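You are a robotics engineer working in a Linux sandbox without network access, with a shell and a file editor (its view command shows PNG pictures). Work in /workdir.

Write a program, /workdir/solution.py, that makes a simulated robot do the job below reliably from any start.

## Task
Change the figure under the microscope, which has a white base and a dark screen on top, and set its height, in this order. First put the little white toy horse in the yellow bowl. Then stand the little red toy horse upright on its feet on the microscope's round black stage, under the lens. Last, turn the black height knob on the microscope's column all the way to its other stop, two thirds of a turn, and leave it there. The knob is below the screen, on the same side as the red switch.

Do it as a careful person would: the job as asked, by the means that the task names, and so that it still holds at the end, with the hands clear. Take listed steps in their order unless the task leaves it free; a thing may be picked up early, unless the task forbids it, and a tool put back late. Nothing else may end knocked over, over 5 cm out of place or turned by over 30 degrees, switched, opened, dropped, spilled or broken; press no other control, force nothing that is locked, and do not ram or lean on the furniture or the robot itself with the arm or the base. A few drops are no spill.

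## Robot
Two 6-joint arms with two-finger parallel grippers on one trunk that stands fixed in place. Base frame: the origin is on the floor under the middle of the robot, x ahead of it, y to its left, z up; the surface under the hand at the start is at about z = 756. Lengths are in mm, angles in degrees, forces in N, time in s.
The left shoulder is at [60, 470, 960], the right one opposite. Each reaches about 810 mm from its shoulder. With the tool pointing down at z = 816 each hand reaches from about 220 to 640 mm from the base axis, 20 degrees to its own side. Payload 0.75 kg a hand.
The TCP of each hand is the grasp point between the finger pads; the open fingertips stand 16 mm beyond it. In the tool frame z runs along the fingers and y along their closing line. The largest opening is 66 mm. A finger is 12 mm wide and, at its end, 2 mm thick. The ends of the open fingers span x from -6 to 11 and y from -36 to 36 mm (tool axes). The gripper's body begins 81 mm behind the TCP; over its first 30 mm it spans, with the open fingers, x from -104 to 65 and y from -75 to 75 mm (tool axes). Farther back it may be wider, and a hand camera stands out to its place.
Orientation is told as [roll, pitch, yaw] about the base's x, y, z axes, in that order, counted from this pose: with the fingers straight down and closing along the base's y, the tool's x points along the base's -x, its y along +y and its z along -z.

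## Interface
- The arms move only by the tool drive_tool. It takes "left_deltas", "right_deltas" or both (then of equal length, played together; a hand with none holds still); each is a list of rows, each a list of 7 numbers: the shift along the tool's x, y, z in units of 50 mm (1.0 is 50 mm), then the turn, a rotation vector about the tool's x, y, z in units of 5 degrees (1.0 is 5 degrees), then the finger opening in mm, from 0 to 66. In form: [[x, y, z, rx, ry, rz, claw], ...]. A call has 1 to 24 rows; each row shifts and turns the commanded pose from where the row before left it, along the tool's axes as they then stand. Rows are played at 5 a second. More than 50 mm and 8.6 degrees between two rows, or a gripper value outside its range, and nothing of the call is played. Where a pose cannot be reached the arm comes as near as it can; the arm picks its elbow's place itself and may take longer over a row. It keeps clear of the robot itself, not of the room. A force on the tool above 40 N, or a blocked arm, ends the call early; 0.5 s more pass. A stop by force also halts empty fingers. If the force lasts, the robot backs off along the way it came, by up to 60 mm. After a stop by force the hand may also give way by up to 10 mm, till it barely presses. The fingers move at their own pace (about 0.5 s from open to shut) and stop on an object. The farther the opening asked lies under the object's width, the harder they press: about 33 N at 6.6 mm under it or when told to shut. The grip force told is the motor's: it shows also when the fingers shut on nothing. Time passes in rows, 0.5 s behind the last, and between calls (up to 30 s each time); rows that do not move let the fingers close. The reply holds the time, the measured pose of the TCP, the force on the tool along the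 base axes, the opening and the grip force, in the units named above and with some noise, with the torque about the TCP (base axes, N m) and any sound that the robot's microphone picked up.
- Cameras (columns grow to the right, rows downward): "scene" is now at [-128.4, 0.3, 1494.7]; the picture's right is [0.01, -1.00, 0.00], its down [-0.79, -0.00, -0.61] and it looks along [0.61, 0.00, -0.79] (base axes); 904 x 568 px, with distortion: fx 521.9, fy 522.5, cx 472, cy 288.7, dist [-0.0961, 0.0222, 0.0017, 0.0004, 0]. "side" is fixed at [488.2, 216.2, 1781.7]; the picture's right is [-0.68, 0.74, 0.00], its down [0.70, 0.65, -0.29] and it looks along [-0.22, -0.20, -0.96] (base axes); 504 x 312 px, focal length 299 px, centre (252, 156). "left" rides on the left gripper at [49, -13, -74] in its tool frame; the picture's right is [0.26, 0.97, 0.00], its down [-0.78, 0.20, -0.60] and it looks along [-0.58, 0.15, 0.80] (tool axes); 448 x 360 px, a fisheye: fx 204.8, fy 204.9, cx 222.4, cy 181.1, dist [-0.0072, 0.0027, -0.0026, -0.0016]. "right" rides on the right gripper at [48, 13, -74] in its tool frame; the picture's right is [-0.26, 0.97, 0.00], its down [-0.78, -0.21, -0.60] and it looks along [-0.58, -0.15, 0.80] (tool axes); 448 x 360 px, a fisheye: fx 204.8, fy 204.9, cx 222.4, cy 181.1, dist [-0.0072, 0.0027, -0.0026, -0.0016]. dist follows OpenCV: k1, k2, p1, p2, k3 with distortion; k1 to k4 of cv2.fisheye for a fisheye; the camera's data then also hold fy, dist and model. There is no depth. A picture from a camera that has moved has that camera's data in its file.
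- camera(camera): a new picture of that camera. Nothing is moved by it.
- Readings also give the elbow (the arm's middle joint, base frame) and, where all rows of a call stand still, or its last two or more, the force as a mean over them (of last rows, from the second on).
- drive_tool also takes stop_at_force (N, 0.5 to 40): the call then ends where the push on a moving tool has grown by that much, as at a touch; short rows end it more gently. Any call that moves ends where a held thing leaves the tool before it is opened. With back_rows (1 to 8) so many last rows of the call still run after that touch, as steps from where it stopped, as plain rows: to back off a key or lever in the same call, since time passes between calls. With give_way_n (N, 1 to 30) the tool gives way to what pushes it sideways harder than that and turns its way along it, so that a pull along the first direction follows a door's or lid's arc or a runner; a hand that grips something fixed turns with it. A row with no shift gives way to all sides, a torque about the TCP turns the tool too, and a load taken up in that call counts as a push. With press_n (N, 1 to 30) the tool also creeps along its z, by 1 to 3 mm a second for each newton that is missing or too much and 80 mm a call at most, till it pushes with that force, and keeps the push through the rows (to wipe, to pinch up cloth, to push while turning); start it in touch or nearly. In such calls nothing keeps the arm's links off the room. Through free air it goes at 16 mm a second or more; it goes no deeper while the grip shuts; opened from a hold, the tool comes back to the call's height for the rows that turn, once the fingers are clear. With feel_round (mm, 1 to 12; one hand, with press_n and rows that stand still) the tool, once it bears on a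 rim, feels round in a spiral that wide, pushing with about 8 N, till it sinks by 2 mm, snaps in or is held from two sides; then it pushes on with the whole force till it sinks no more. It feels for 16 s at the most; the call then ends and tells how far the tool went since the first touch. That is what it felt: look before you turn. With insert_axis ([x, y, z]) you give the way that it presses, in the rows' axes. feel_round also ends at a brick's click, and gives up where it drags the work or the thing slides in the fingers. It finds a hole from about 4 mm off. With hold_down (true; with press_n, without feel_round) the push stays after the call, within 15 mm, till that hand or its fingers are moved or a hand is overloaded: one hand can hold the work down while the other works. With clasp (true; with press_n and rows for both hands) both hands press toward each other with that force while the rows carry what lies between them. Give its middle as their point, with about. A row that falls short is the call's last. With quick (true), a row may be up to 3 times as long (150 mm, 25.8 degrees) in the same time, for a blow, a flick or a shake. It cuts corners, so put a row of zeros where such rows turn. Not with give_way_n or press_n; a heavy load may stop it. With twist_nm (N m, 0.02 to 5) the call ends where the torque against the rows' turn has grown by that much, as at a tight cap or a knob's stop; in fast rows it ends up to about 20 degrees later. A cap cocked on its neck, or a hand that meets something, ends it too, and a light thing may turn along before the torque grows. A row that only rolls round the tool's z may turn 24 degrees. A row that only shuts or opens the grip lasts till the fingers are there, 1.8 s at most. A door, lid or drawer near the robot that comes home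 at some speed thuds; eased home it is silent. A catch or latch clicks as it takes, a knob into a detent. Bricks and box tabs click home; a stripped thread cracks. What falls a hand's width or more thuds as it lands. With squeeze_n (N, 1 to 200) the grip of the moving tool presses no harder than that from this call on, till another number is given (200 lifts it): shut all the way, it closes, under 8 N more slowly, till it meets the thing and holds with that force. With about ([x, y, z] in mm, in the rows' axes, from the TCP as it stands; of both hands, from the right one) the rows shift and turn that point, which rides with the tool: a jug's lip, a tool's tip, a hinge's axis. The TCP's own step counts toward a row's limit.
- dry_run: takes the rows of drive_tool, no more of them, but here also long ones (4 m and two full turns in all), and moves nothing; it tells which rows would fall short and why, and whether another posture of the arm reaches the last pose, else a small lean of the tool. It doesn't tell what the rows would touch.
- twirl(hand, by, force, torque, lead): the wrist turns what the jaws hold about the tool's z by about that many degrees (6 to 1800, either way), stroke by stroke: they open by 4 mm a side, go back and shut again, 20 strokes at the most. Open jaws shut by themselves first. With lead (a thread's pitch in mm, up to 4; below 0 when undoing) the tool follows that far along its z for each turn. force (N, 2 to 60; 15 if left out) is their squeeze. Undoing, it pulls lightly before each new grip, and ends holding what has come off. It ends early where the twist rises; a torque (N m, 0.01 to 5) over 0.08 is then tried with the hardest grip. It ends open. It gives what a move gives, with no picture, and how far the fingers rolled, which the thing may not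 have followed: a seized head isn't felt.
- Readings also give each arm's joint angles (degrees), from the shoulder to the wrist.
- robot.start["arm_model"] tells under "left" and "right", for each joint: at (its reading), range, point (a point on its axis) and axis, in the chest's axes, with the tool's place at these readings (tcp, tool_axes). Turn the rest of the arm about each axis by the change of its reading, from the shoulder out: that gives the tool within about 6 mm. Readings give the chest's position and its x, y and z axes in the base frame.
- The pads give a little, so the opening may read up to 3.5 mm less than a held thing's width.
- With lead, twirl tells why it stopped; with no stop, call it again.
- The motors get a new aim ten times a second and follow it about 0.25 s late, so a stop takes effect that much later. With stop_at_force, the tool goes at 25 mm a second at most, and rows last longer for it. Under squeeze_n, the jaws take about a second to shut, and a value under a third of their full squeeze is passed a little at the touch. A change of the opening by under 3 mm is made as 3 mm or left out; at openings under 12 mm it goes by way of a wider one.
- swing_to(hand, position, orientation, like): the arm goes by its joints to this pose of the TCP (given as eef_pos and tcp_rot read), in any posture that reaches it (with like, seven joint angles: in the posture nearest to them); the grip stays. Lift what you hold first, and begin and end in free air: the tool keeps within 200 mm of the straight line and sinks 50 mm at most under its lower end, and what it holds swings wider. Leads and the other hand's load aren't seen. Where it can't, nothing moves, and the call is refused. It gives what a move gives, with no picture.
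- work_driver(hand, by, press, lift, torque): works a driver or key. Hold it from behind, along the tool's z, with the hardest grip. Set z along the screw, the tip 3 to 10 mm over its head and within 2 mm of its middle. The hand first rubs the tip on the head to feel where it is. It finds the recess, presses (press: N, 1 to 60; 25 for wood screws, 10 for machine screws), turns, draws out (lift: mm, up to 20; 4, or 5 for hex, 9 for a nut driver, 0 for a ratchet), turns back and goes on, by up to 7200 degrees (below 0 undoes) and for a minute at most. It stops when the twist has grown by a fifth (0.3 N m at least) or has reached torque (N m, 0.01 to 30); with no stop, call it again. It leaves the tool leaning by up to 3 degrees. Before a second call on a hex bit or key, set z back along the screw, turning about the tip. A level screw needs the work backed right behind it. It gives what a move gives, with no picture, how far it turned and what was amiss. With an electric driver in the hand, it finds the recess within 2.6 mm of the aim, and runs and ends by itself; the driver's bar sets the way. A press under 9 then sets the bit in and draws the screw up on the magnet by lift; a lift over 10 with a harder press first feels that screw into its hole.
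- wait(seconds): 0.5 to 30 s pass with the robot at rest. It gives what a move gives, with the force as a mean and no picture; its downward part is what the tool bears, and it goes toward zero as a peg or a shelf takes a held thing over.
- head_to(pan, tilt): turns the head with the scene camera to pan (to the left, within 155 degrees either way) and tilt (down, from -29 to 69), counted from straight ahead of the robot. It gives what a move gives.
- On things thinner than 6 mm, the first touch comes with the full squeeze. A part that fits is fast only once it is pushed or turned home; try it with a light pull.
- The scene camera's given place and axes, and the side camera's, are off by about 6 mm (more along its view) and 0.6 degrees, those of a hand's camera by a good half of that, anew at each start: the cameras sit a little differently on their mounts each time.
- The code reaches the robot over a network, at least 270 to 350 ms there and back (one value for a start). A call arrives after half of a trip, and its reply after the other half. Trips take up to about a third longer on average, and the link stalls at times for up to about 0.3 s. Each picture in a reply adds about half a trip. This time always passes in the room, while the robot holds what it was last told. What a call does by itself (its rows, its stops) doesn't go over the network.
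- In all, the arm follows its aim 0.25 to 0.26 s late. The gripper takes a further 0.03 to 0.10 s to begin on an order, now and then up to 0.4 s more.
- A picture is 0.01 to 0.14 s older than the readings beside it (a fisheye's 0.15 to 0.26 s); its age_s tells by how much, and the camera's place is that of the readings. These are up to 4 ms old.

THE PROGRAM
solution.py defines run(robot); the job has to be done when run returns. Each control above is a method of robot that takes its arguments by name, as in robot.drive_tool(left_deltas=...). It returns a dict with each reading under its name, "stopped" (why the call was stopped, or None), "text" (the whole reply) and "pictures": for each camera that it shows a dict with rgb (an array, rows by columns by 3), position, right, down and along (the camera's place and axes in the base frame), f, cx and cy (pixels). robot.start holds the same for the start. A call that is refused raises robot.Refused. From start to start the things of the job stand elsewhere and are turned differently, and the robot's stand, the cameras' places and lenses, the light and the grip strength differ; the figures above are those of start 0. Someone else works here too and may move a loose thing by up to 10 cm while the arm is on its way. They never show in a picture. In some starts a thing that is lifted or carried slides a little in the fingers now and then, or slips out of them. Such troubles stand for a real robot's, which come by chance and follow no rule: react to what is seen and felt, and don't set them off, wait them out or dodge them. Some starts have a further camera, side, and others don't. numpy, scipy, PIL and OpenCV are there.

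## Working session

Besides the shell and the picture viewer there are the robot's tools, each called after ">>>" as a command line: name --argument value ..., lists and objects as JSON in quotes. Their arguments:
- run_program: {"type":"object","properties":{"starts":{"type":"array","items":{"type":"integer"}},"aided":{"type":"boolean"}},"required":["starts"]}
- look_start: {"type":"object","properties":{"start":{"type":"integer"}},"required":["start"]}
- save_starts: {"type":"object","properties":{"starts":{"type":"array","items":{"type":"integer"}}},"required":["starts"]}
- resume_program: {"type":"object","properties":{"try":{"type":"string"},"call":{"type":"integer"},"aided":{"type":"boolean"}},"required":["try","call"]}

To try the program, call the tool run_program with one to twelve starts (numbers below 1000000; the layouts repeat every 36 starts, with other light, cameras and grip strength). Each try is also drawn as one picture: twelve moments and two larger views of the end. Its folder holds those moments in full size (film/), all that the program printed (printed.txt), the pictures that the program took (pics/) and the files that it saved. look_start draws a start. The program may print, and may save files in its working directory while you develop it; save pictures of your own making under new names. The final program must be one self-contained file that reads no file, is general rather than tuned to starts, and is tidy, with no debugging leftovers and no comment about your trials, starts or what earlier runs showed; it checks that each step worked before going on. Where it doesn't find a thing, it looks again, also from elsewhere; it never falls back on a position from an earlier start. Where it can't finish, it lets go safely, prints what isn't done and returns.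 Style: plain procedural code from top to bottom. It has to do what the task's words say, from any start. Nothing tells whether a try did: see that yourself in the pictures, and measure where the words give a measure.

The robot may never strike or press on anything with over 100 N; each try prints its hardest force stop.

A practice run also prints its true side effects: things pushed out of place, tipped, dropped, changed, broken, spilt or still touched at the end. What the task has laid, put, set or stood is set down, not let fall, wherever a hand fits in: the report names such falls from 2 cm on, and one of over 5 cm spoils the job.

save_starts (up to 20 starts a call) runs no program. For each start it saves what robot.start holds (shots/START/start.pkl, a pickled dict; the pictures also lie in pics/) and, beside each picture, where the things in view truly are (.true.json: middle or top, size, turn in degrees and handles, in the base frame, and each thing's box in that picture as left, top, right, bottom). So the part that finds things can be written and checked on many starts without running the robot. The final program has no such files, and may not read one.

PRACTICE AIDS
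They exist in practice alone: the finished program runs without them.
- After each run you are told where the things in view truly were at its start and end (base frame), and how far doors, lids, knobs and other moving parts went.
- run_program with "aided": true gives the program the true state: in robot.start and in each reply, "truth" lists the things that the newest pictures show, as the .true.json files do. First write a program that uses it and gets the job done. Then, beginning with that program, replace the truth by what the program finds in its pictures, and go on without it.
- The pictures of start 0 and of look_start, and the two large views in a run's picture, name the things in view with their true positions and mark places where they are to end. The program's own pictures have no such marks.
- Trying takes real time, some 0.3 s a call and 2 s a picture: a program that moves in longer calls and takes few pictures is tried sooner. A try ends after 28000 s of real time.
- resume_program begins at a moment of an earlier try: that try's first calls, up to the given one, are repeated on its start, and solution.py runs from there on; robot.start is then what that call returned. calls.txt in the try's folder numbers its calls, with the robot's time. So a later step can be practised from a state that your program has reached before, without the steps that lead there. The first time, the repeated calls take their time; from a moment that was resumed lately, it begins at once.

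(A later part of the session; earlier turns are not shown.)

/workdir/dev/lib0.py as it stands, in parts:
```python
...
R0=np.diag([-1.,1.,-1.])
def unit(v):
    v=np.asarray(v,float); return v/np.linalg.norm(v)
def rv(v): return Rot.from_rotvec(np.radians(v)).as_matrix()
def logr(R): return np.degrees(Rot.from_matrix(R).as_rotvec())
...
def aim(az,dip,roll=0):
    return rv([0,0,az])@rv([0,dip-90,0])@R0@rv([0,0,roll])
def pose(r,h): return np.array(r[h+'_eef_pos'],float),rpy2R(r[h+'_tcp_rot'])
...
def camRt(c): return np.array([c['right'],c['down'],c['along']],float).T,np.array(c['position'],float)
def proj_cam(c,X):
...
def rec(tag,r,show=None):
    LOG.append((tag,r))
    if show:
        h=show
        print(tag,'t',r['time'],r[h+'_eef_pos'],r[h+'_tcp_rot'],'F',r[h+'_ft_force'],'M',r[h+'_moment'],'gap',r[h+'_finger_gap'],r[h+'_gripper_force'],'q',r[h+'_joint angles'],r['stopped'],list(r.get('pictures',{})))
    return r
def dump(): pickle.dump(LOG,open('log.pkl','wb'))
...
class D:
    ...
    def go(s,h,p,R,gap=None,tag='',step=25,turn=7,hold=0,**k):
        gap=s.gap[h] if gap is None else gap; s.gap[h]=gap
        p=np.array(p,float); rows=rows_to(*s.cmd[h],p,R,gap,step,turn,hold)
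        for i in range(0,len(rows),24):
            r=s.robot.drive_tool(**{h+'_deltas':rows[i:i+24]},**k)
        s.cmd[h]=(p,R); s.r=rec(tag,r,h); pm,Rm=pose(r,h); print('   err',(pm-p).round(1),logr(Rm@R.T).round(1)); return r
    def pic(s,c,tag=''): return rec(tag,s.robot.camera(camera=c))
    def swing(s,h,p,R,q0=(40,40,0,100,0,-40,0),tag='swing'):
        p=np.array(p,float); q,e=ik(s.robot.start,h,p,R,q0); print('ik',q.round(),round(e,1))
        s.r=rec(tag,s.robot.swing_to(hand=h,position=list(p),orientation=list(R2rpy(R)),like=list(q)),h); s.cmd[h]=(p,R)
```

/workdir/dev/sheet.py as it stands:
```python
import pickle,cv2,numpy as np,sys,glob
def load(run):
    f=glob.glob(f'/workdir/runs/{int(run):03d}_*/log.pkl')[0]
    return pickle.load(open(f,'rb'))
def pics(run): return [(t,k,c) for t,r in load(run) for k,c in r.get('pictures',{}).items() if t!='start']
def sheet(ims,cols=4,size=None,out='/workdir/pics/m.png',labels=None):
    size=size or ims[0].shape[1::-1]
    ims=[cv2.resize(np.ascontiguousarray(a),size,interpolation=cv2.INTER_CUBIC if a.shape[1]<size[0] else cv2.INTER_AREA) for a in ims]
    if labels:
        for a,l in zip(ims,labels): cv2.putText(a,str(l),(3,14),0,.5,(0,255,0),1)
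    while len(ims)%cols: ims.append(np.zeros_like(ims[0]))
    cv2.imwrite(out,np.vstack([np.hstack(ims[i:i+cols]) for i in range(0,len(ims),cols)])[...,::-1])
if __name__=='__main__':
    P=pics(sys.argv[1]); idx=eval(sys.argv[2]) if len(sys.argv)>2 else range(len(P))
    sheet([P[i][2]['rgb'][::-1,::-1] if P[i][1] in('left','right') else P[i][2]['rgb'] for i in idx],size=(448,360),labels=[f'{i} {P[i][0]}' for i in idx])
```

View /workdir/pics/m.png

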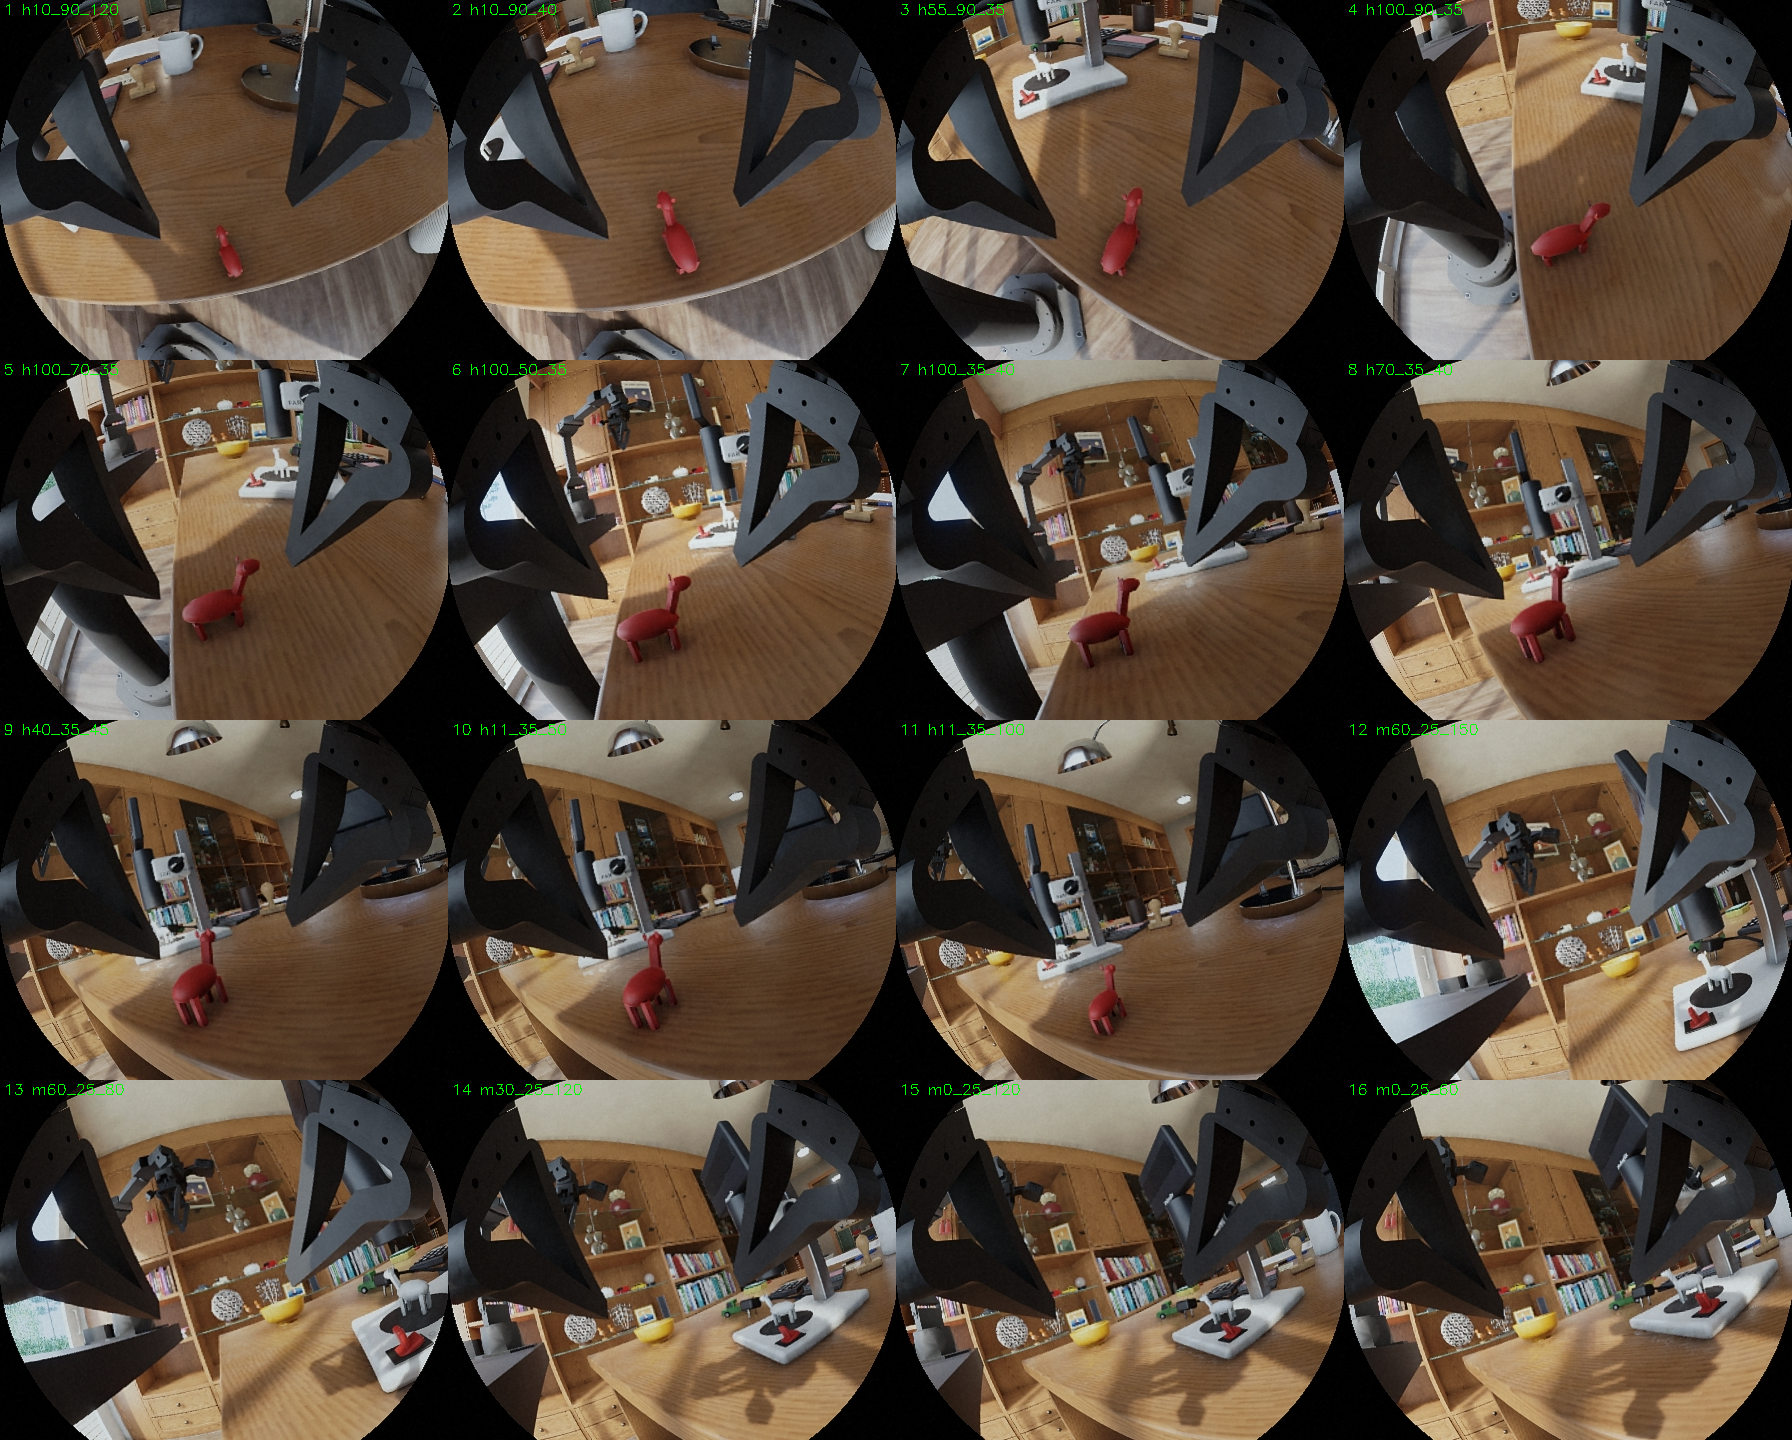

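```bash
cd /workdir/dev; python - <<'E'
from sheet import *
L=load(4)
for t,r in L[20:26]:
    if not r['pictures']: print([l for l in r['text'].split('\n') if not l.startswith(('left_','right_','chest','head'))], [k for k in r if not k.startswith(('left_','right_','chest','head'))])
E
cat >> lib0.py <<'E'
LIM=np.array([[-175,175],[-104,70],[0,0],[2,178],[-175,175],[-105,126],[-175,175.]])
def Ry(a):
    c,s=np.cos(np.radians(a)),np.sin(np.radians(a)); return np.array([[c,0,s],[0,1,0],[-s,0,c]])
def Rz(a):
    c,s=np.cos(np.radians(a)),np.sin(np.radians(a)); return np.array([[c,-s,0],[s,c,0],[0,0,1]])
def wrap(a): return (np.asarray(a)+180)%360-180
def aik(h,p,R):
    s=-1 if h=='left' else 1
    w=np.asarray(p)-199.7*R[:,2]-[60,-s*470,960]
    az=np.degrees(np.arctan2(w[1],w[0])); r=np.hypot(w[0],w[1]); d=np.hypot(r,w[2]); L1=np.hypot(59.55,300)
    if d>L1+299: return []
    up=np.degrees(np.arctan2(r,w[2])-np.arccos((L1**2+d*d-9e4)/(2*L1*d))); fore=np.degrees(np.arctan2(r,w[2])+np.arccos((9e4+d*d-L1**2)/(600*d)))
    q2=up-np.degrees(np.arctan2(59.55,300)); M=(Rz(az)@Ry(fore)).T@R; out=[]
    for b in (1,-1):
        q5=np.degrees(np.arctan2(b*M[1,2],b*M[0,2])); q6=b*np.degrees(np.arccos(np.clip(M[2,2],-1,1))); q7=np.degrees(np.arctan2(b*M[2,1],-b*M[2,0]))
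        out.append(np.array([s*az,q2,0,fore-q2,s*q5,q6,s*q7]))
    return out
def afk(h,q):
    s=-1 if h=='left' else 1
    A=Rz(s*q[0]); F=A@Ry(q[1]+q[3]); R=F@Rz(s*q[4])@Ry(q[5])@Rz(s*q[6])
    return np.array([60,-s*470,960])+A@Ry(q[1])@[59.55,0,300]+300*F[:,2]+199.7*R[:,2],R
def inlim(q,m=3): return np.all(np.delete((q>LIM[:,0]+m)&(q<LIM[:,1]-m),2))
def line_ok(h,q,p0,Ra,p1,Rb):
    w=logr(Ra.T@Rb); n=int(max(2,np.linalg.norm(p1-p0)/10,np.linalg.norm(w)/3))
    for t in np.linspace(0,1,n+1):
        S=aik(h,p0+t*(p1-p0),Ra@rv(w*t))
        if not S: return False
        k=min(S,key=lambda x:abs(x-q).max())
        if abs(k-q).max()>20 or not inlim(k): return False
        q=k
    return True
def mv(d,h,p,R,**k):
    p=np.array(p,float); q=np.array(d.r[h+'_joint angles'])
    if not line_ok(h,q,*d.cmd[h],p,R):
        S=[x for x in aik(h,p,R) if inlim(x)]
        x=min(S,key=lambda x:abs(x[4])+abs(x[6])); print('SWING',q,x.round())
        d.swing(h,p,R,x)
    return d.go(h,p,R,**k)
E
cat > e2.py <<'E'
def run(robot):
    d=D(robot)
    try:
        T={t['name']:t for t in robot.start['truth']}
        H=[np.array(t['centre']) for t in robot.start['truth'] if t['name']=='toy horse' and t['centre'][2]<790][0]+[0,0,5]
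        S=np.array(T['coin microscope stage']['top'])+[0,0,28]
        d.go('right',[300,-300,1020],R0); d.go('left',[300,260,1050],R0)
        rec('head',robot.head_to(pan=0,tilt=50)); d.pic('scene','sc')
        d.swing('right',[370,-300,950],aim(30,45),[30,0,0,130,0,-20,0])
        for az,dip,back,up in [(60,25,150,20),(60,25,70,10),(30,25,120,20),(0,25,120,20),(0,25,50,5),(-20,25,100,20)]:
            R=aim(az,dip); mv(d,'right',S-R[:,2]*back+[0,0,up],R,hold=1); d.pic('right',f'm{az}_{dip}_{back}')
        mv(d,'right',S+[-110,-130,90],aim(30,20))
        K=S+[28,-62,108]
        for az,dip,back in [(60,10,130),(60,0,80),(60,0,40),(85,0,60),(80,20,80),(40,0,80)]:
            R=aim(az,dip); mv(d,'right',K-R[:,2]*back,R,hold=1); d.pic('right',f'k{az}_{dip}_{back}')
        mv(d,'right',S+[-90,-220,100],aim(45,20))
        for az,dip,back in [(40,35,50),(11,35,50),(-20,35,50),(-50,35,50)]:
            R=aim(az,dip); mv(d,'right',H-R[:,2]*back+[0,0,10],R,hold=1); d.pic('right',f'h{az}_{dip}_{back}')
        mv(d,'right',[400,-350,900],aim(20,30))
        for az,dip,back,up in [(-80,45,200,20),(-90,25,150,20),(-90,25,80,10),(-90,25,55,0),(-75,25,70,5)]:
            R=aim(az,dip); mv(d,'left',S-R[:,2]*back+[0,0,up],R,hold=1); d.pic('left',f'l{az}_{dip}_{back}')
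        d.pic('scene','sc2')
    finally: dump()
E
cat lib0.py e2.py > ../solution.py
```

```text
['time: 28.1', 'right hand out of reach, approached as far as the arm can: row 4 (row 4: joint 6 at its end (1 is at the shoulder); short by 5.0 mm and 6.0 degrees)', "right joints allow a turn about the tool's z of: [210.0, 0.0]"] ['stopped', 'text', 'time', 'right hand out of reach, approached as far as the arm can', "right joints allow a turn about the tool's z of", 'truth', 'pictures']
['time: 29.8', 'right hand out of reach, approached as far as the arm can: row 1 (row 1: joint 6 at its end (1 is at the shoulder); short by 3.0 mm and 3.0 degrees)', "right joints allow a turn about the tool's z of: [200.0, 0.0]"] ['stopped', 'text', 'time', 'right hand out of reach, approached as far as the arm can', "right joints allow a turn about the tool's z of", 'truth', 'pictures']
['time: 31.9', "right joints allow a turn about the tool's z of: [180.0, 0.0]"] ['stopped', 'text', 'time', "right joints allow a turn about the tool's z of", 'truth', 'pictures']
```

>>> run_program --starts '[2]' --aided true

```text
start 2: the program ran to its end; ended at 70 s after 52 calls; force stops 0; side effects: none; picture: runs/005_start2/film.png
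truly, at the start (base frame, mm): toy horse middle [491.0, -22.0, 795.0], turned 90.0 degrees; trinket bowl middle [455.0, 268.0, 782.0], turned -34.0 degrees; toy horse middle [393.0, -300.0, 779.0], turned 56.0 degrees; coin microscope stage top [491.0, -27.0, 772.0], turned -120.0 degrees; coin microscope focus dial middle [522.0, -83.0, 908.0], turned to 0.0 degrees (shut 0.0, open 240.0); coin microscope middle [512.0, -40.0, 901.0], turned -120.0 degrees; coin microscope lamp switch middle [430.0, -59.0, 777.0], turned to -0.0 degrees (shut 0.0, open 40.0); coin microscope plug middle [605.0, 110.0, 777.0], turned 89.0 degrees; desk lamp arm middle [646.0, -134.0, 1292.0], turned to 0.1 degrees (shut -15.0, open 35.0); coin microscope cord middle [648.0, 35.0, 770.0]; model lorry middle [670.0, 200.0, 776.0], turned 110.0 degrees
truly, at the end (base frame, mm): toy horse middle [491.0, -22.0, 795.0], turned 90.0 degrees; trinket bowl middle [455.0, 268.0, 782.0], turned -34.0 degrees; toy horse middle [393.0, -300.0, 779.0], turned 56.0 degrees; coin microscope stage top [491.0, -27.0, 772.0], turned -120.0 degrees; coin microscope focus dial middle [522.0, -83.0, 908.0], turned to 0.0 degrees (shut 0.0, open 240.0); coin microscope middle [512.0, -40.0, 901.0], turned -120.0 degrees; coin microscope lamp switch middle [430.0, -59.0, 777.0], turned to -0.0 degrees (shut 0.0, open 40.0); coin microscope plug middle [605.0, 110.0, 777.0], turned 89.0 degrees; coin microscope cord middle [648.0, 35.0, 770.0]; model lorry middle [670.0, 200.0, 776.0], turned 110.0 degrees; ink pad middle [720.0, -29.0, 764.0], turned 91.0 degrees; calculator plus key middle [752.0, 62.0, 771.0], slid to -0.0 (shut 0.0, open 2.0); calculator equals key middle [752.0, 84.0, 771.0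], slid to -0.0 (shut 0.0, open 2.0); calculator point key middle [752.0, 106.0, 771.0], slid to -0.0 (shut 0.0, open 2.0); calculator zero key middle [752.0, 128.0, 771.0], slid to -0.0 (shut 0.0, open 2.0); calculator minus key middle [774.0, 62.0, 771.0], slid to -0.0 (shut 0.0, open 2.0)
truly, parts that move: coin microscope focus dial turns from 0 (shut) to 240 (open) degrees: 0 at the start, 0 to 0 on the way, 0 at the end; coin microscope lamp switch turns from 0 (shut) to 40 (open) degrees: -0 at the start, -0 to -0 on the way, -0 at the end; desk lamp arm turns from -15 (shut) to 35 (open) degrees: 0.1 at the start, 0.1 to 0.1 on the way, 0.1 at the end; calculator plus key slides from 0 (shut) to 2 (open) mm: -0 at the start, -0 to -0 on the way, -0 at the end; calculator equals key slides from 0 (shut) to 2 (open) mm: -0 at the start, -0 to -0 on the way, -0 at the end; calculator minus key slides from 0 (shut) to 2 (open) mm: -0 at the start, -0 to -0 on the way, -0 at the end; calculator point key slides from 0 (shut) to 2 (open) mm: -0 at the start, -0 to -0 on the way, -0 at the end; calculator zero key slides from 0 (shut) to 2 (open) mm: -0 at the start, -0 to -0 on the way, -0 at the end
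 31.6, 0.0, 99.8, -90.1, -57.5, 55.5] None []
   err [ -0.7  -0.9 -20.7] [-0.5  2.1  0.2]
 t 41.0 [458.1, -140.9, 905.2] [53.0, -89.7, -13.1] F [4.1, 1.4, 5.6] M [-0.25, 0.27, 0.12] gap 65.9 0.0 q [39.4, 31.4, 0.0, 127.1, -0.6, -68.3, 0.4] None []
   err [ 0.4 -0.5 -2.8] [ 0.1  0.3 -0.1]
 t 43.4 [399.9, -245.4, 888.5] [1.9, -68.9, 42.9] F [7.7, 5.1, -11.8] M [0.22, -0.2, 0.0] gap 65.9 0.1 q [24.1, 12.1, 0.0, 147.0, -25.9, -49.7, 10.3] None []
   err [ -1.1   1.6 -11.5] [-0.3  1.3 -0.3]
 t 45.4 [362.1, -325.3, 821.0] [0.4, -55.0, 39.5] F [4.9, 4.0, 7.3] M [-0.23, 0.28, -0.12] gap 65.9 0.1 q [12.6, 15.7, 0.0, 156.1, -30.6, -47.9, 5.2] None []
   err [ 0.5  1.  -1.7] [ 0.2  0.1 -0.2]
 t 48.0 [349.9, -311.1, 819.2] [-0.4, -54.2, 11.2] F [-3.7, -7.1, 3.7] M [0.08, -0.35, 0.05] gap 65.9 0.0 q [44.5, 15.7, 0.0, 155.6, 38.0, -47.1, -7.0] None []
   err [-2.9 -3.3 -3.5] [-0.4  0.7 -0.1]
 t 50.6 [352.8, -288.5, 821.1] [-0.2, -54.4, -19.8] F [-3.9, -8.6, 5.3] M [0.23, 0.22, 0.2] gap 65.9 0.1 q [59.4, 21.7, 0.0, 136.9, 95.4, -53.4, -26.8] None []
   err [-1.7 -2.5 -1.6] [0.1 0.6 0. ]
 t 53.2 [363.5, -269.9, 818.5] [-0.8, -54.5, -49.0] F [-6.9, -10.4, 5.2] M [0.29, 0.02, 0.28] gap 65.9 0.1 q [58.5, 32.3, 0.0, 113.1, 125.1, -70.6, -35.4] None []
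   err [-3.2 -1.3 -4.2] [0.1 0.7 0.3]
 t 56.8 [398.1, -348.7, 891.1] [0.6, -58.6, 19.1] F [8.3, 4.7, -10.3] M [0.08, -0.23, -0.04] gap 65.9 0.0 q [19.7, -1.7, 0.0, 154.2, -0.1, -31.1, 0.3] None []
   err [-1.9  1.3 -8.9] [-0.2  1.4 -0.4]
 t 60.4 [463.7, 112.8, 964.4] [-0.2, -45.4, -79.7] F [-15.5, 8.4, -2.2] M [0.08, -0.33, 0.2] gap 65.9 0.2 q [29.8, 20.3, 0.0, 92.4, 49.1, 46.3, -78.6] None []
   err [-2.7  0.5  3. ] [-0.4  0.1  0.2]
 t 62.9 [487.9, 108.2, 887.2] [-0.2, -65.2, -89.9] F [-15.9, 5.6, 4.6] M [0.32, -0.15, 0.23] gap 65.9 0.1 q [22.9, 37.9, 0.0, 91.1, 82.9, 57.4, -121.8] None []
   err [-3.1 -0.7  3.8] [-0.2  0.1 -0.1]
 t 65.1 [489.1, 46.6, 849.4] [0.4, -65.4, -90.7] F [-15.2, 10.9, 5.7] M [-0.07, 0.01, -0.39] gap 65.9 0.1 q [29.4, 47.0, 0.0, 82.0, 86.7, 52.7, -121.5] None []
   err [-1.9  1.1  5.6] [-0.4 -0.2 -0.3]
 t 67.1 [490.0, 24.1, 828.4] [0.4, -65.3, -90.6] F [-15.0, 10.7, 7.4] M [-0.08, 0.05, -0.44] gap 65.9 0.0 q [31.5, 51.5, 0.0, 77.4, 87.9, 50.9, -121.3] None []
   err [-1.   1.3  5.2] [-0.3 -0.2 -0.2]
 t 69.3 [472.2, 35.0, 819.4] [-3.1, -63.9, -72.4] F [14.8, -8.5, -11.6] M [-0.25, 0.02, -0.29] gap 65.9 0.1 q [35.3, 44.6, 0.0, 94.0, 110.6, 38.6, -134.8] None []
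   err [ -2.4   0.7 -15.2] [ 0.7  1.6 -0.2]
```

```bash
cd /workdir/dev; python sheet.py 5 "[2,3,5,6,7,8,9,10,11,18,20,21]"
```

```text
(no output)
```

View /workdir/pics/m.png

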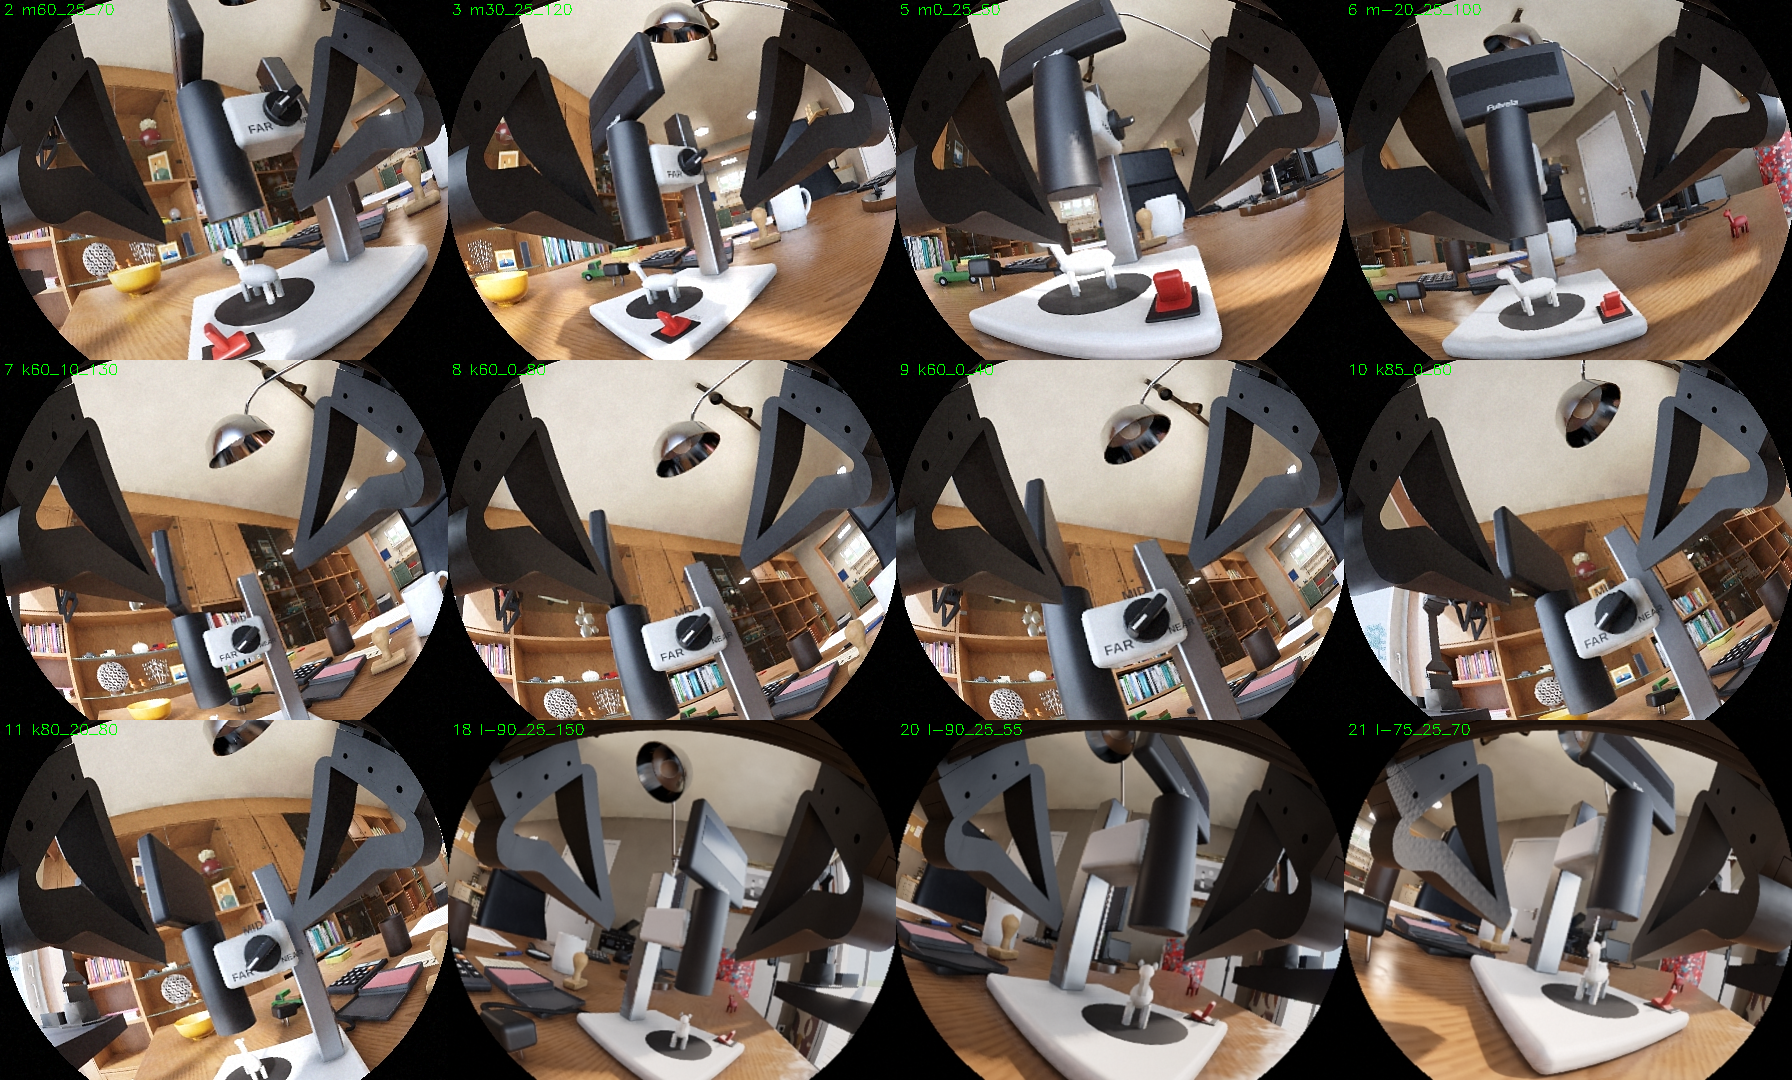

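```bash
cd /workdir/dev; cat > t1.py <<'E'
from lib0 import *
from sheet import *
np.set_printoptions(precision=2,suppress=True,linewidth=200)
ims={'left':[],'right':[]}
for i in range(26):
    s=pickle.load(open(f'../shots/{i}/start.pkl','rb'))
    for h in ('left','right'):
        c=s['pictures'][h]; p,R=pose(s,h); Rc,t=camRt(c)
        if i<6: print(i,h,R.T@(t-p),(R.T@Rc)[:,2],(R.T@Rc)[:,0],c['f'],c['cx'],c['cy'],c['dist'],c['rgb'].shape)
        ims[h].append(c['rgb'])
    if i<6: print({k:v for k,v in s['pictures']['scene'].items() if k in('f','cx','cy','dist')})
sheet(ims['right'][:4]+ims['left'][4:8])
print([('side' in pickle.load(open(f'../shots/{i}/start.pkl','rb'))['pictures'])*1 for i in range(26)])
E
python t1.py
```

```text
0 left [ 48.91 -12.61 -72.92] [-0.58  0.15  0.8 ] [0.25 0.97 0.  ] 204.8 222.4 181.1 [-0.01  0.   -0.   -0.  ] (360, 448, 3)
0 right [ 49.04  13.89 -74.79] [-0.58 -0.15  0.8 ] [-0.26  0.97  0.  ] 204.8 222.4 181.1 [-0.01  0.   -0.   -0.  ] (360, 448, 3)
{'f': 521.9, 'cx': 472.0, 'cy': 288.7, 'dist': array([-0.1 ,  0.02,  0.  ,  0.  ,  0.  ])}
1 left [ 48.78 -12.34 -73.08] [-0.58  0.15  0.8 ] [0.26 0.97 0.  ] 204.8 222.4 181.1 [-0.01  0.   -0.   -0.  ] (360, 448, 3)
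1 right [ 49.    13.73 -74.68] [-0.58 -0.15  0.8 ] [-0.26  0.97  0.  ] 204.8 222.4 181.1 [-0.01  0.   -0.   -0.  ] (360, 448, 3)
{'f': 487.2, 'cx': 472.0, 'cy': 288.7, 'dist': array([-0.1 ,  0.02,  0.  ,  0.  ,  0.  ])}
2 left [ 48.62 -12.45 -73.19] [-0.58  0.15  0.8 ] [ 0.26  0.97 -0.  ] 204.8 222.4 181.1 [-0.01  0.   -0.   -0.  ] (360, 448, 3)
2 right [ 49.1   13.8  -74.71] [-0.58 -0.15  0.8 ] [-0.26  0.97 -0.  ] 204.8 222.4 181.1 [-0.01  0.   -0.   -0.  ] (360, 448, 3)
{'f': 453.4, 'cx': 472.0, 'cy': 288.7, 'dist': array([-0.1 ,  0.02,  0.  ,  0.  ,  0.  ])}
3 left [ 48.81 -12.52 -72.91] [-0.58  0.15  0.8 ] [ 0.26  0.97 -0.  ] 204.8 222.4 181.1 [-0.01  0.   -0.   -0.  ] (360, 448, 3)
3 right [ 48.91  13.71 -75.  ] [-0.58 -0.15  0.8 ] [-0.26  0.97 -0.  ] 204.8 222.4 181.1 [-0.01  0.   -0.   -0.  ] (360, 448, 3)
{'f': 426.8, 'cx': 472.0, 'cy': 288.7, 'dist': array([-0.1 ,  0.02,  0.  ,  0.  ,  0.  ])}
4 left [ 48.71 -12.2  -72.83] [-0.58  0.15  0.8 ] [0.26 0.97 0.  ] 204.8 222.4 181.1 [-0.01  0.   -0.   -0.  ] (360, 448, 3)
4 right [ 48.79  13.55 -74.77] [-0.58 -0.15  0.8 ] [-0.26  0.97  0.  ] 204.8 222.4 181.1 [-0.01  0.   -0.   -0.  ] (360, 448, 3)
{'f': 485.0, 'cx': 472.0, 'cy': 288.7, 'dist': array([-0.1 ,  0.02,  0.  ,  0.  ,  0.  ])}
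5 left [ 48.58 -12.65 -72.68] [-0.58  0.15  0.8 ] [0.26 0.97 0.  ] 204.8 222.4 181.1 [-0.01  0.   -0.   -0.  ] (360, 448, 3)
5 right [ 49.04  13.84 -75.19] [-0.58 -0.15  0.8 ] [-0.26  0.97  0.  ] 204.8 222.4 181.1 [-0.01  0.   -0.   -0.  ] (360, 448, 3)
{'f': 430.8, 'cx': 472.0, 'cy': 288.7, 'dist': array([-0.1 ,  0.02,  0.  ,  0.  ,  0.  ])}
[1, 1, 1, 1, 1, 1, 1, 1, 1, 1, 1, 1, 1, 1, 1, 1, 1, 1, 1, 1, 1, 1, 1, 1, 1, 1]
```

View /workdir/pics/m.png

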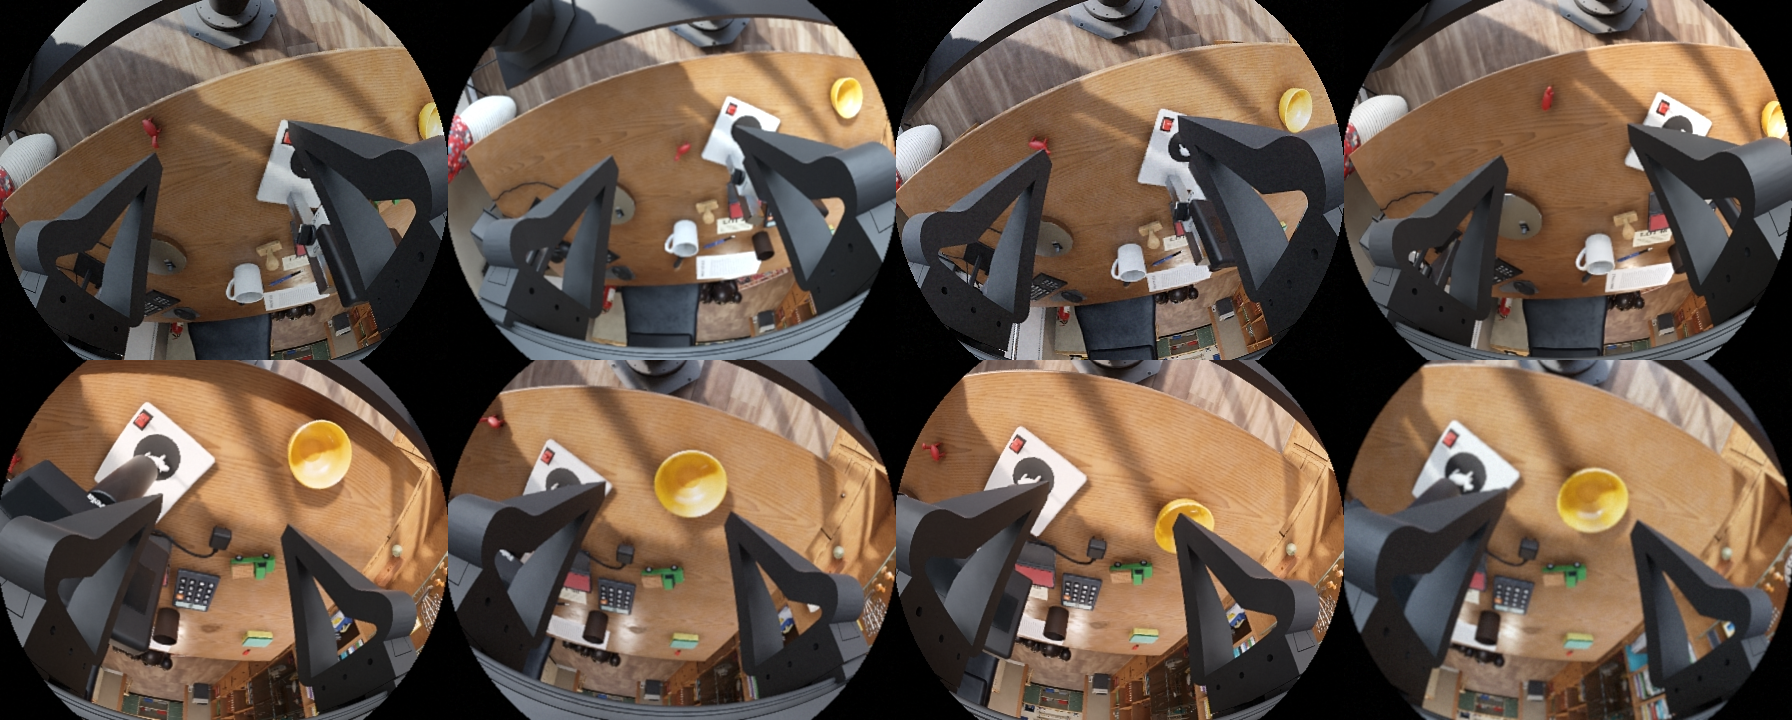

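```bash
cd /workdir/dev; cat > vis.py <<'E'
from lib0 import *
from sheet import *
from scipy import ndimage
np.set_printoptions(precision=2,suppress=True,linewidth=200)
def frame(p,R=np.eye(3)):
    T=np.eye(4); T[:3,:3]=R; T[:3,3]=p; return T
inv=np.linalg.inv
def ap(T,P): return np.asarray(P,float)@T[:3,:3].T+T[:3,3]
def camT(c):
    R,t=camRt(c); return frame(t,Rot.from_matrix(R).as_matrix())
def sph(n):
    i=np.arange(n)+.5; z=1-2*i/n; a=i*np.pi*(3-5**.5); r=np.sqrt(1-z*z); return np.c_[r*np.cos(a),r*np.sin(a),z]
B1=sph(60); B2=sph(400)
def box(lo,hi,r=0):
    lo=np.array(lo,float)+r; hi=np.array(hi,float)-r
    C=np.array([[x,y,z] for x in (lo[0],hi[0]) for y in (lo[1],hi[1]) for z in (lo[2],hi[2])])
    return C if r==0 else (C[:,None]+r*B1).reshape(-1,3)
def cyl(a,b,r,n=40):
    a=np.array(a,float); b=np.array(b,float); d=unit(b-a); e=unit(np.cross(d,[1,0,0] if abs(d[0])<.9 else [0,1,0])); t=np.arange(n)*2*np.pi/n
    ring=r*(np.outer(np.cos(t),e)+np.outer(np.sin(t),np.cross(d,e))); return np.vstack([a+ring,b+ring])
def outline(c,X,spacing=3):
    d=X/np.linalg.norm(X,axis=1)[:,None]; m=unit(d.mean(0))
    for _ in range(20):
        k=np.argmin(d@m)
        if d[k]@m>.2: break
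        m=unit(m+.15*d[k])
    e=unit(np.cross(m,[.3,.9,.1])); g=np.c_[d@e,d@np.cross(m,e)]/np.maximum(d@m,.02)[:,None]
    h=cv2.convexHull((g*1000).astype(np.float32),returnPoints=False)[:,0]; h=np.r_[h,h[0]]
    s=np.r_[0,np.cumsum(np.linalg.norm(np.diff(d[h],axis=0),axis=1))]*c['f']
    t=np.interp(np.linspace(0,s[-1],max(8,int(s[-1]/spacing)),endpoint=False),s,np.arange(len(h)))
    i=t.astype(int); return h[i],h[i+1],(t-i)[:,None]
def contour(c,parts,T,spacing=3):
    out=[]; polys=[]
    for k,P in enumerate(parts):
        X=ap(T,P); a,b,w=outline(c,X,spacing); Y=X[a]*(1-w)+X[b]*w; uv=proj_cam(c,Y)
        tg=np.roll(uv,-1,0)-np.roll(uv,1,0); n=np.c_[tg[:,1],-tg[:,0]]/(np.linalg.norm(tg,axis=1)[:,None]+1e-9)
        out.append(dict(k=np.full(len(a),k),a=a,b=b,w=w,Y=Y,uv=uv,n=n)); polys.append(uv)
    return {k:np.concatenate([o[k] for o in out]) for k in out[0]},polys
from scipy.spatial import ConvexHull
def planes(P): 
    E=ConvexHull(P).equations; return np.unique(E.round(4),axis=0)
def hidden(Y,T,parts_pl,own,grow=0):
    Ti=inv(T); o=Ti[:3,3]; D=ap(Ti,Y)-o; hid=np.zeros(len(Y),bool)
    for k,E in enumerate(parts_pl):
        den=D@E[:,:3].T; t=-(E[:,:3]@o+E[:,3]-grow)/np.where(abs(den)<1e-9,1e-9,den)
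        t0=np.where(den<0,t,-9).max(1); t1=np.where(den>=0,t,9).min(1)
        hid|=(t0<t1)&(t0<.985)&(t1>0)&(own!=k)
    return hid
def samp(F,uv): return ndimage.map_coordinates(F,[uv[...,1],uv[...,0]],order=1,mode='nearest')
def draw(c,uvs,z=2,cols=None):
    im=cv2.resize(c['rgb'],None,fx=z,fy=z,interpolation=cv2.INTER_CUBIC)
    for j,uv in enumerate(uvs):
        for p in uv: cv2.circle(im,tuple(int(x) for x in np.round((p+.5)*z-.5)),1 if z>2 else 0,[(0,255,0),(255,0,255),(0,255,255)][j%3],-1)
    return im
M0=dict(bu0=-60,bu1=110,bv=75,bz=15,br=4,sr=35,tr=18,t0=85,t1=190,cu0=18,cu1=85,cv=25,cz0=130,cz1=174,kr=17,kh=4,pu=15,pv=11,co0=60,co1=84,cov=12,coz=240,sv=75,su=0,sz=240,sh=50,st=7,sa=12)
def scope(m):
    g=type('g',(),m)
    scr=box([-g.st,-g.sv,-g.sh],[g.st,g.sv,g.sh],3)@Ry(g.sa).T+[g.su,0,g.sz]
    bar=box([-17,-41.5,-3.5],[17,-26,3.5])@Ry(-30).T+[54.5,0,152]
    return [box([g.bu0,-g.bv,0],[g.bu1,g.bv,g.bz],g.br),cyl([0,0,g.bz-.01],[0,0,16],g.sr),cyl([0,0,g.t0],[0,0,g.t1],g.tr),box([g.cu0,-g.cv,g.cz0],[g.cu1,g.cv,g.cz1],3),
      cyl([54.5,-25.5,152],[54.5,-25.5-g.kh,152],g.kr),box([-35.3-g.pu,-57.3-g.pv,g.bz],[-35.3+g.pu,-57.3+g.pv,16.5]),box([g.co0,-g.cov,15],[g.co1,g.cov,g.coz]),scr,bar,box([-47,-65,16],[-25,-50,31])]
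POL=np.array([1,-1,-1,1,-1,-1,0,-1,-1,0]); WT=np.array([1,2,1,1,2,1,0,.7,0,0])
def feat(c,s=1.): return ndimage.gaussian_filter(np.sqrt(c['rgb'].astype(np.float32)@np.float32([.15,.3,.55])/255),s)
def search(F,uv,n,pol,r,sig=None):
    s=np.arange(-r,r+.01,.5); P=uv[:,None]+s[None,:,None]*n[:,None]
    g=samp(F,P-n[:,None])-samp(F,P+n[:,None]); g=np.where(pol[:,None]==0,abs(g),g*pol[:,None])
    pk=(g[:,1:-1]>=g[:,:-2])&(g[:,1:-1]>=g[:,2:])
    sc=np.where(pk,g[:,1:-1],0)*np.exp(-.5*(s[1:-1]/(r*.7))**2); i=sc.argmax(1)+1; j=np.arange(len(i))
    a,b,c=g[j,i-1],g[j,i],g[j,i+1]
    return s[i]+.5*np.clip(.5*(a-c)/np.minimum(a-2*b+c,-1e-6),-1,1),np.where(sc.max(1)>0,b,0)
def twist(x,about): return frame(about+x[:3],rv(x[3:]))@frame(-about)
def okmask(c,h):
    m=np.ones(c['rgb'].shape[:2],np.uint8)
    if h in('left','right'):
        m[:]=0; cv2.circle(m,(222,181),218,1,-1)
        for P in ([[160,145],[170,165],[150,360],[0,360],[10,215],[70,208]],[[282,115],[448,130],[448,360],[345,330],[280,150]]):
            P=np.array(P); 
            if h=='left': P[:,0]=445-P[:,0]
            cv2.fillPoly(m,[P],0)
    m[:3]=0;m[-3:]=0;m[:,:3]=0;m[:,-3:]=0
    return m.astype(np.float32)
def visible(c,parts,pl,T,ok):
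    C,_=contour(c,parts,T); keep=(C['Y'][:,2]>10)&~hidden(C['Y'],T,pl,C['k'])
    if ok is not None: keep&=samp(ok,C['uv'])>.9
    return {k:v[keep] for k,v in C.items()}
def coarse(c,parts,pl,T,ok,r=10):
    C=visible(c,parts,pl,T,None); F=feat(c,2.); gy,gx=np.gradient(F); best=[]
    gx*=ok;gy*=ok
    G=np.array([[a,b,g] for a in np.arange(-r,r+.1,.6) for b in np.arange(-r,r+.1,.6) for g in (-4,-2,0,2,4)])*(205/c['f'])
    Rm=Rot.from_rotvec(np.radians(G)).as_matrix(); Y=C['Y'][::2]; n=C['n'][::2]; k=C['k'][::2]
    uv=proj_cam(c,np.einsum('gij,nj->gni',Rm,Y)); e=-(samp(gx,uv)*n[:,0]+samp(gy,uv)*n[:,1])*POL[k]
    sc=(np.clip(e,0,.06)*WT[k]).sum(1); return frame([0,0,0],Rm[sc.argmax()])@T
def refine(c,parts,pl,T,ok,T0,sig,about,radii=(10,10,7,7,5,4,3,2.5,2.5)):
    F=feat(c)
    for r in radii:
        C=visible(c,parts,pl,T,ok); d,g=search(F,C['uv'],C['n'],POL[C['k']],r); w0=np.clip(g/.12,0,1)**2*WT[C['k']]
        J=np.stack([((proj_cam(c,ap(twist(e*.01,about),C['Y']))-C['uv'])*C['n']).sum(1)/.01 for e in np.eye(6)],1)
        E=frame(-about)@T@inv(T0)@frame(about); x0=np.r_[E[:3,3],logr(E[:3,:3])]; x=np.zeros(6); L=np.diag(4/np.array(sig,float)**2)
        for _ in range(5):
            w=w0/(1+((d-J@x)/(r/4))**2)**2; x=np.linalg.solve(J.T@(J*w[:,None])+L,J.T@(w*d)-L@x0)
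        T=twist(x,about)@T
    return T,C,d,w
E
cat > t2.py <<'E'
from vis import *
import os
P=pics(5); W=frame([491.2,-27.4,756],Rz(-29.6))
m=pickle.load(open('m.pkl','rb')) if os.path.exists('m.pkl') else M0
parts=scope(m); pl=[planes(p) for p in parts]
ims=[]; S=[]
for i in [0,1,2,3,4,5,6,7,8,9,10,11,12,17,18,19,20,21]:
    t,h,c=P[i]; T0=inv(camT(c))@W; ok=okmask(c,h)
    T=coarse(c,parts,pl,T0,ok); T,C,d,w=refine(c,parts,pl,T,ok,T0,[6]*3+[4 if h!='scene' else .6]*3,np.array([0,0,90.]))
    E=frame([0,0,-90])@T@inv(T0)@frame([0,0,90]); print(i,t,E[:3,3],logr(E[:3,:3]),w.mean().round(2))
    S.append((i,T))
    if i in(2,5,9,11,18,20): ims.append(draw(c,[C['uv']],3)[::-1,::-1][:,270:1080])
pickle.dump(S,open('S.pkl','wb'))
sheet(ims,cols=3,size=(540,720))
E
time python t2.py
```

```text
0 sc [ 2.74  0.05 -2.12] [0.05 0.32 0.08] 0.27
1 m60_25_150 [-17.41 -12.65  -0.18] [ 4.59 -0.3  -2.84] 0.17
2 m60_25_70 [-17.23 -13.7   -2.17] [ 4.68  0.87 -2.96] 0.21
3 m30_25_120 [  0.31 -12.96  -1.31] [5.91 4.73 0.3 ] 0.23
4 m0_25_120 [ 11.5  -16.31  -2.91] [3.01 5.81 2.15] 0.2
5 m0_25_50 [ 12.61 -17.34  -2.29] [1.37 6.54 1.34] 0.24
6 m-20_25_100 [13.85 -8.22 -4.18] [3.25 8.1  1.92] 0.22
7 k60_10_130 [-4.68 -7.51 -2.23] [ 7.72 -4.64 -4.95] 0.12
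8 k60_0_80 [ -5.88 -13.92  -2.08] [ 8.1  -4.25 -5.83] 0.14
9 k60_0_40 [-10.22 -15.81  -1.71] [ 8.97 -3.71 -6.67] 0.15
10 k85_0_60 [-18.44 -14.12  -2.61] [ 4.06 -6.88 -4.88] 0.17
11 k80_20_80 [-16.25 -11.34  -1.23] [ 1.51 -8.42 -4.97] 0.14
12 k40_0_80 [ -3.61 -14.78  -1.48] [ 9.85  0.36 -3.3 ] 0.11
17 l-80_45_200 [-1.99 -7.29  4.54] [ 4.15 -1.11 -0.73] 0.23
18 l-90_25_150 [-2.07 -7.9   0.9 ] [ 6.05 -5.88 -3.31] 0.15
19 l-90_25_80 [-7.27 -7.86 -1.05] [ 6.75 -7.49 -3.42] 0.22
20 l-90_25_55 [-10.36 -10.73  -1.87] [ 6.   -6.94 -3.16] 0.23
21 l-75_25_70 [-11.79  -9.22  -3.19] [ 4.04 -6.93 -2.25] 0.19
real	0m6.522s
user	0m6.143s
sys	0m0.570s
```

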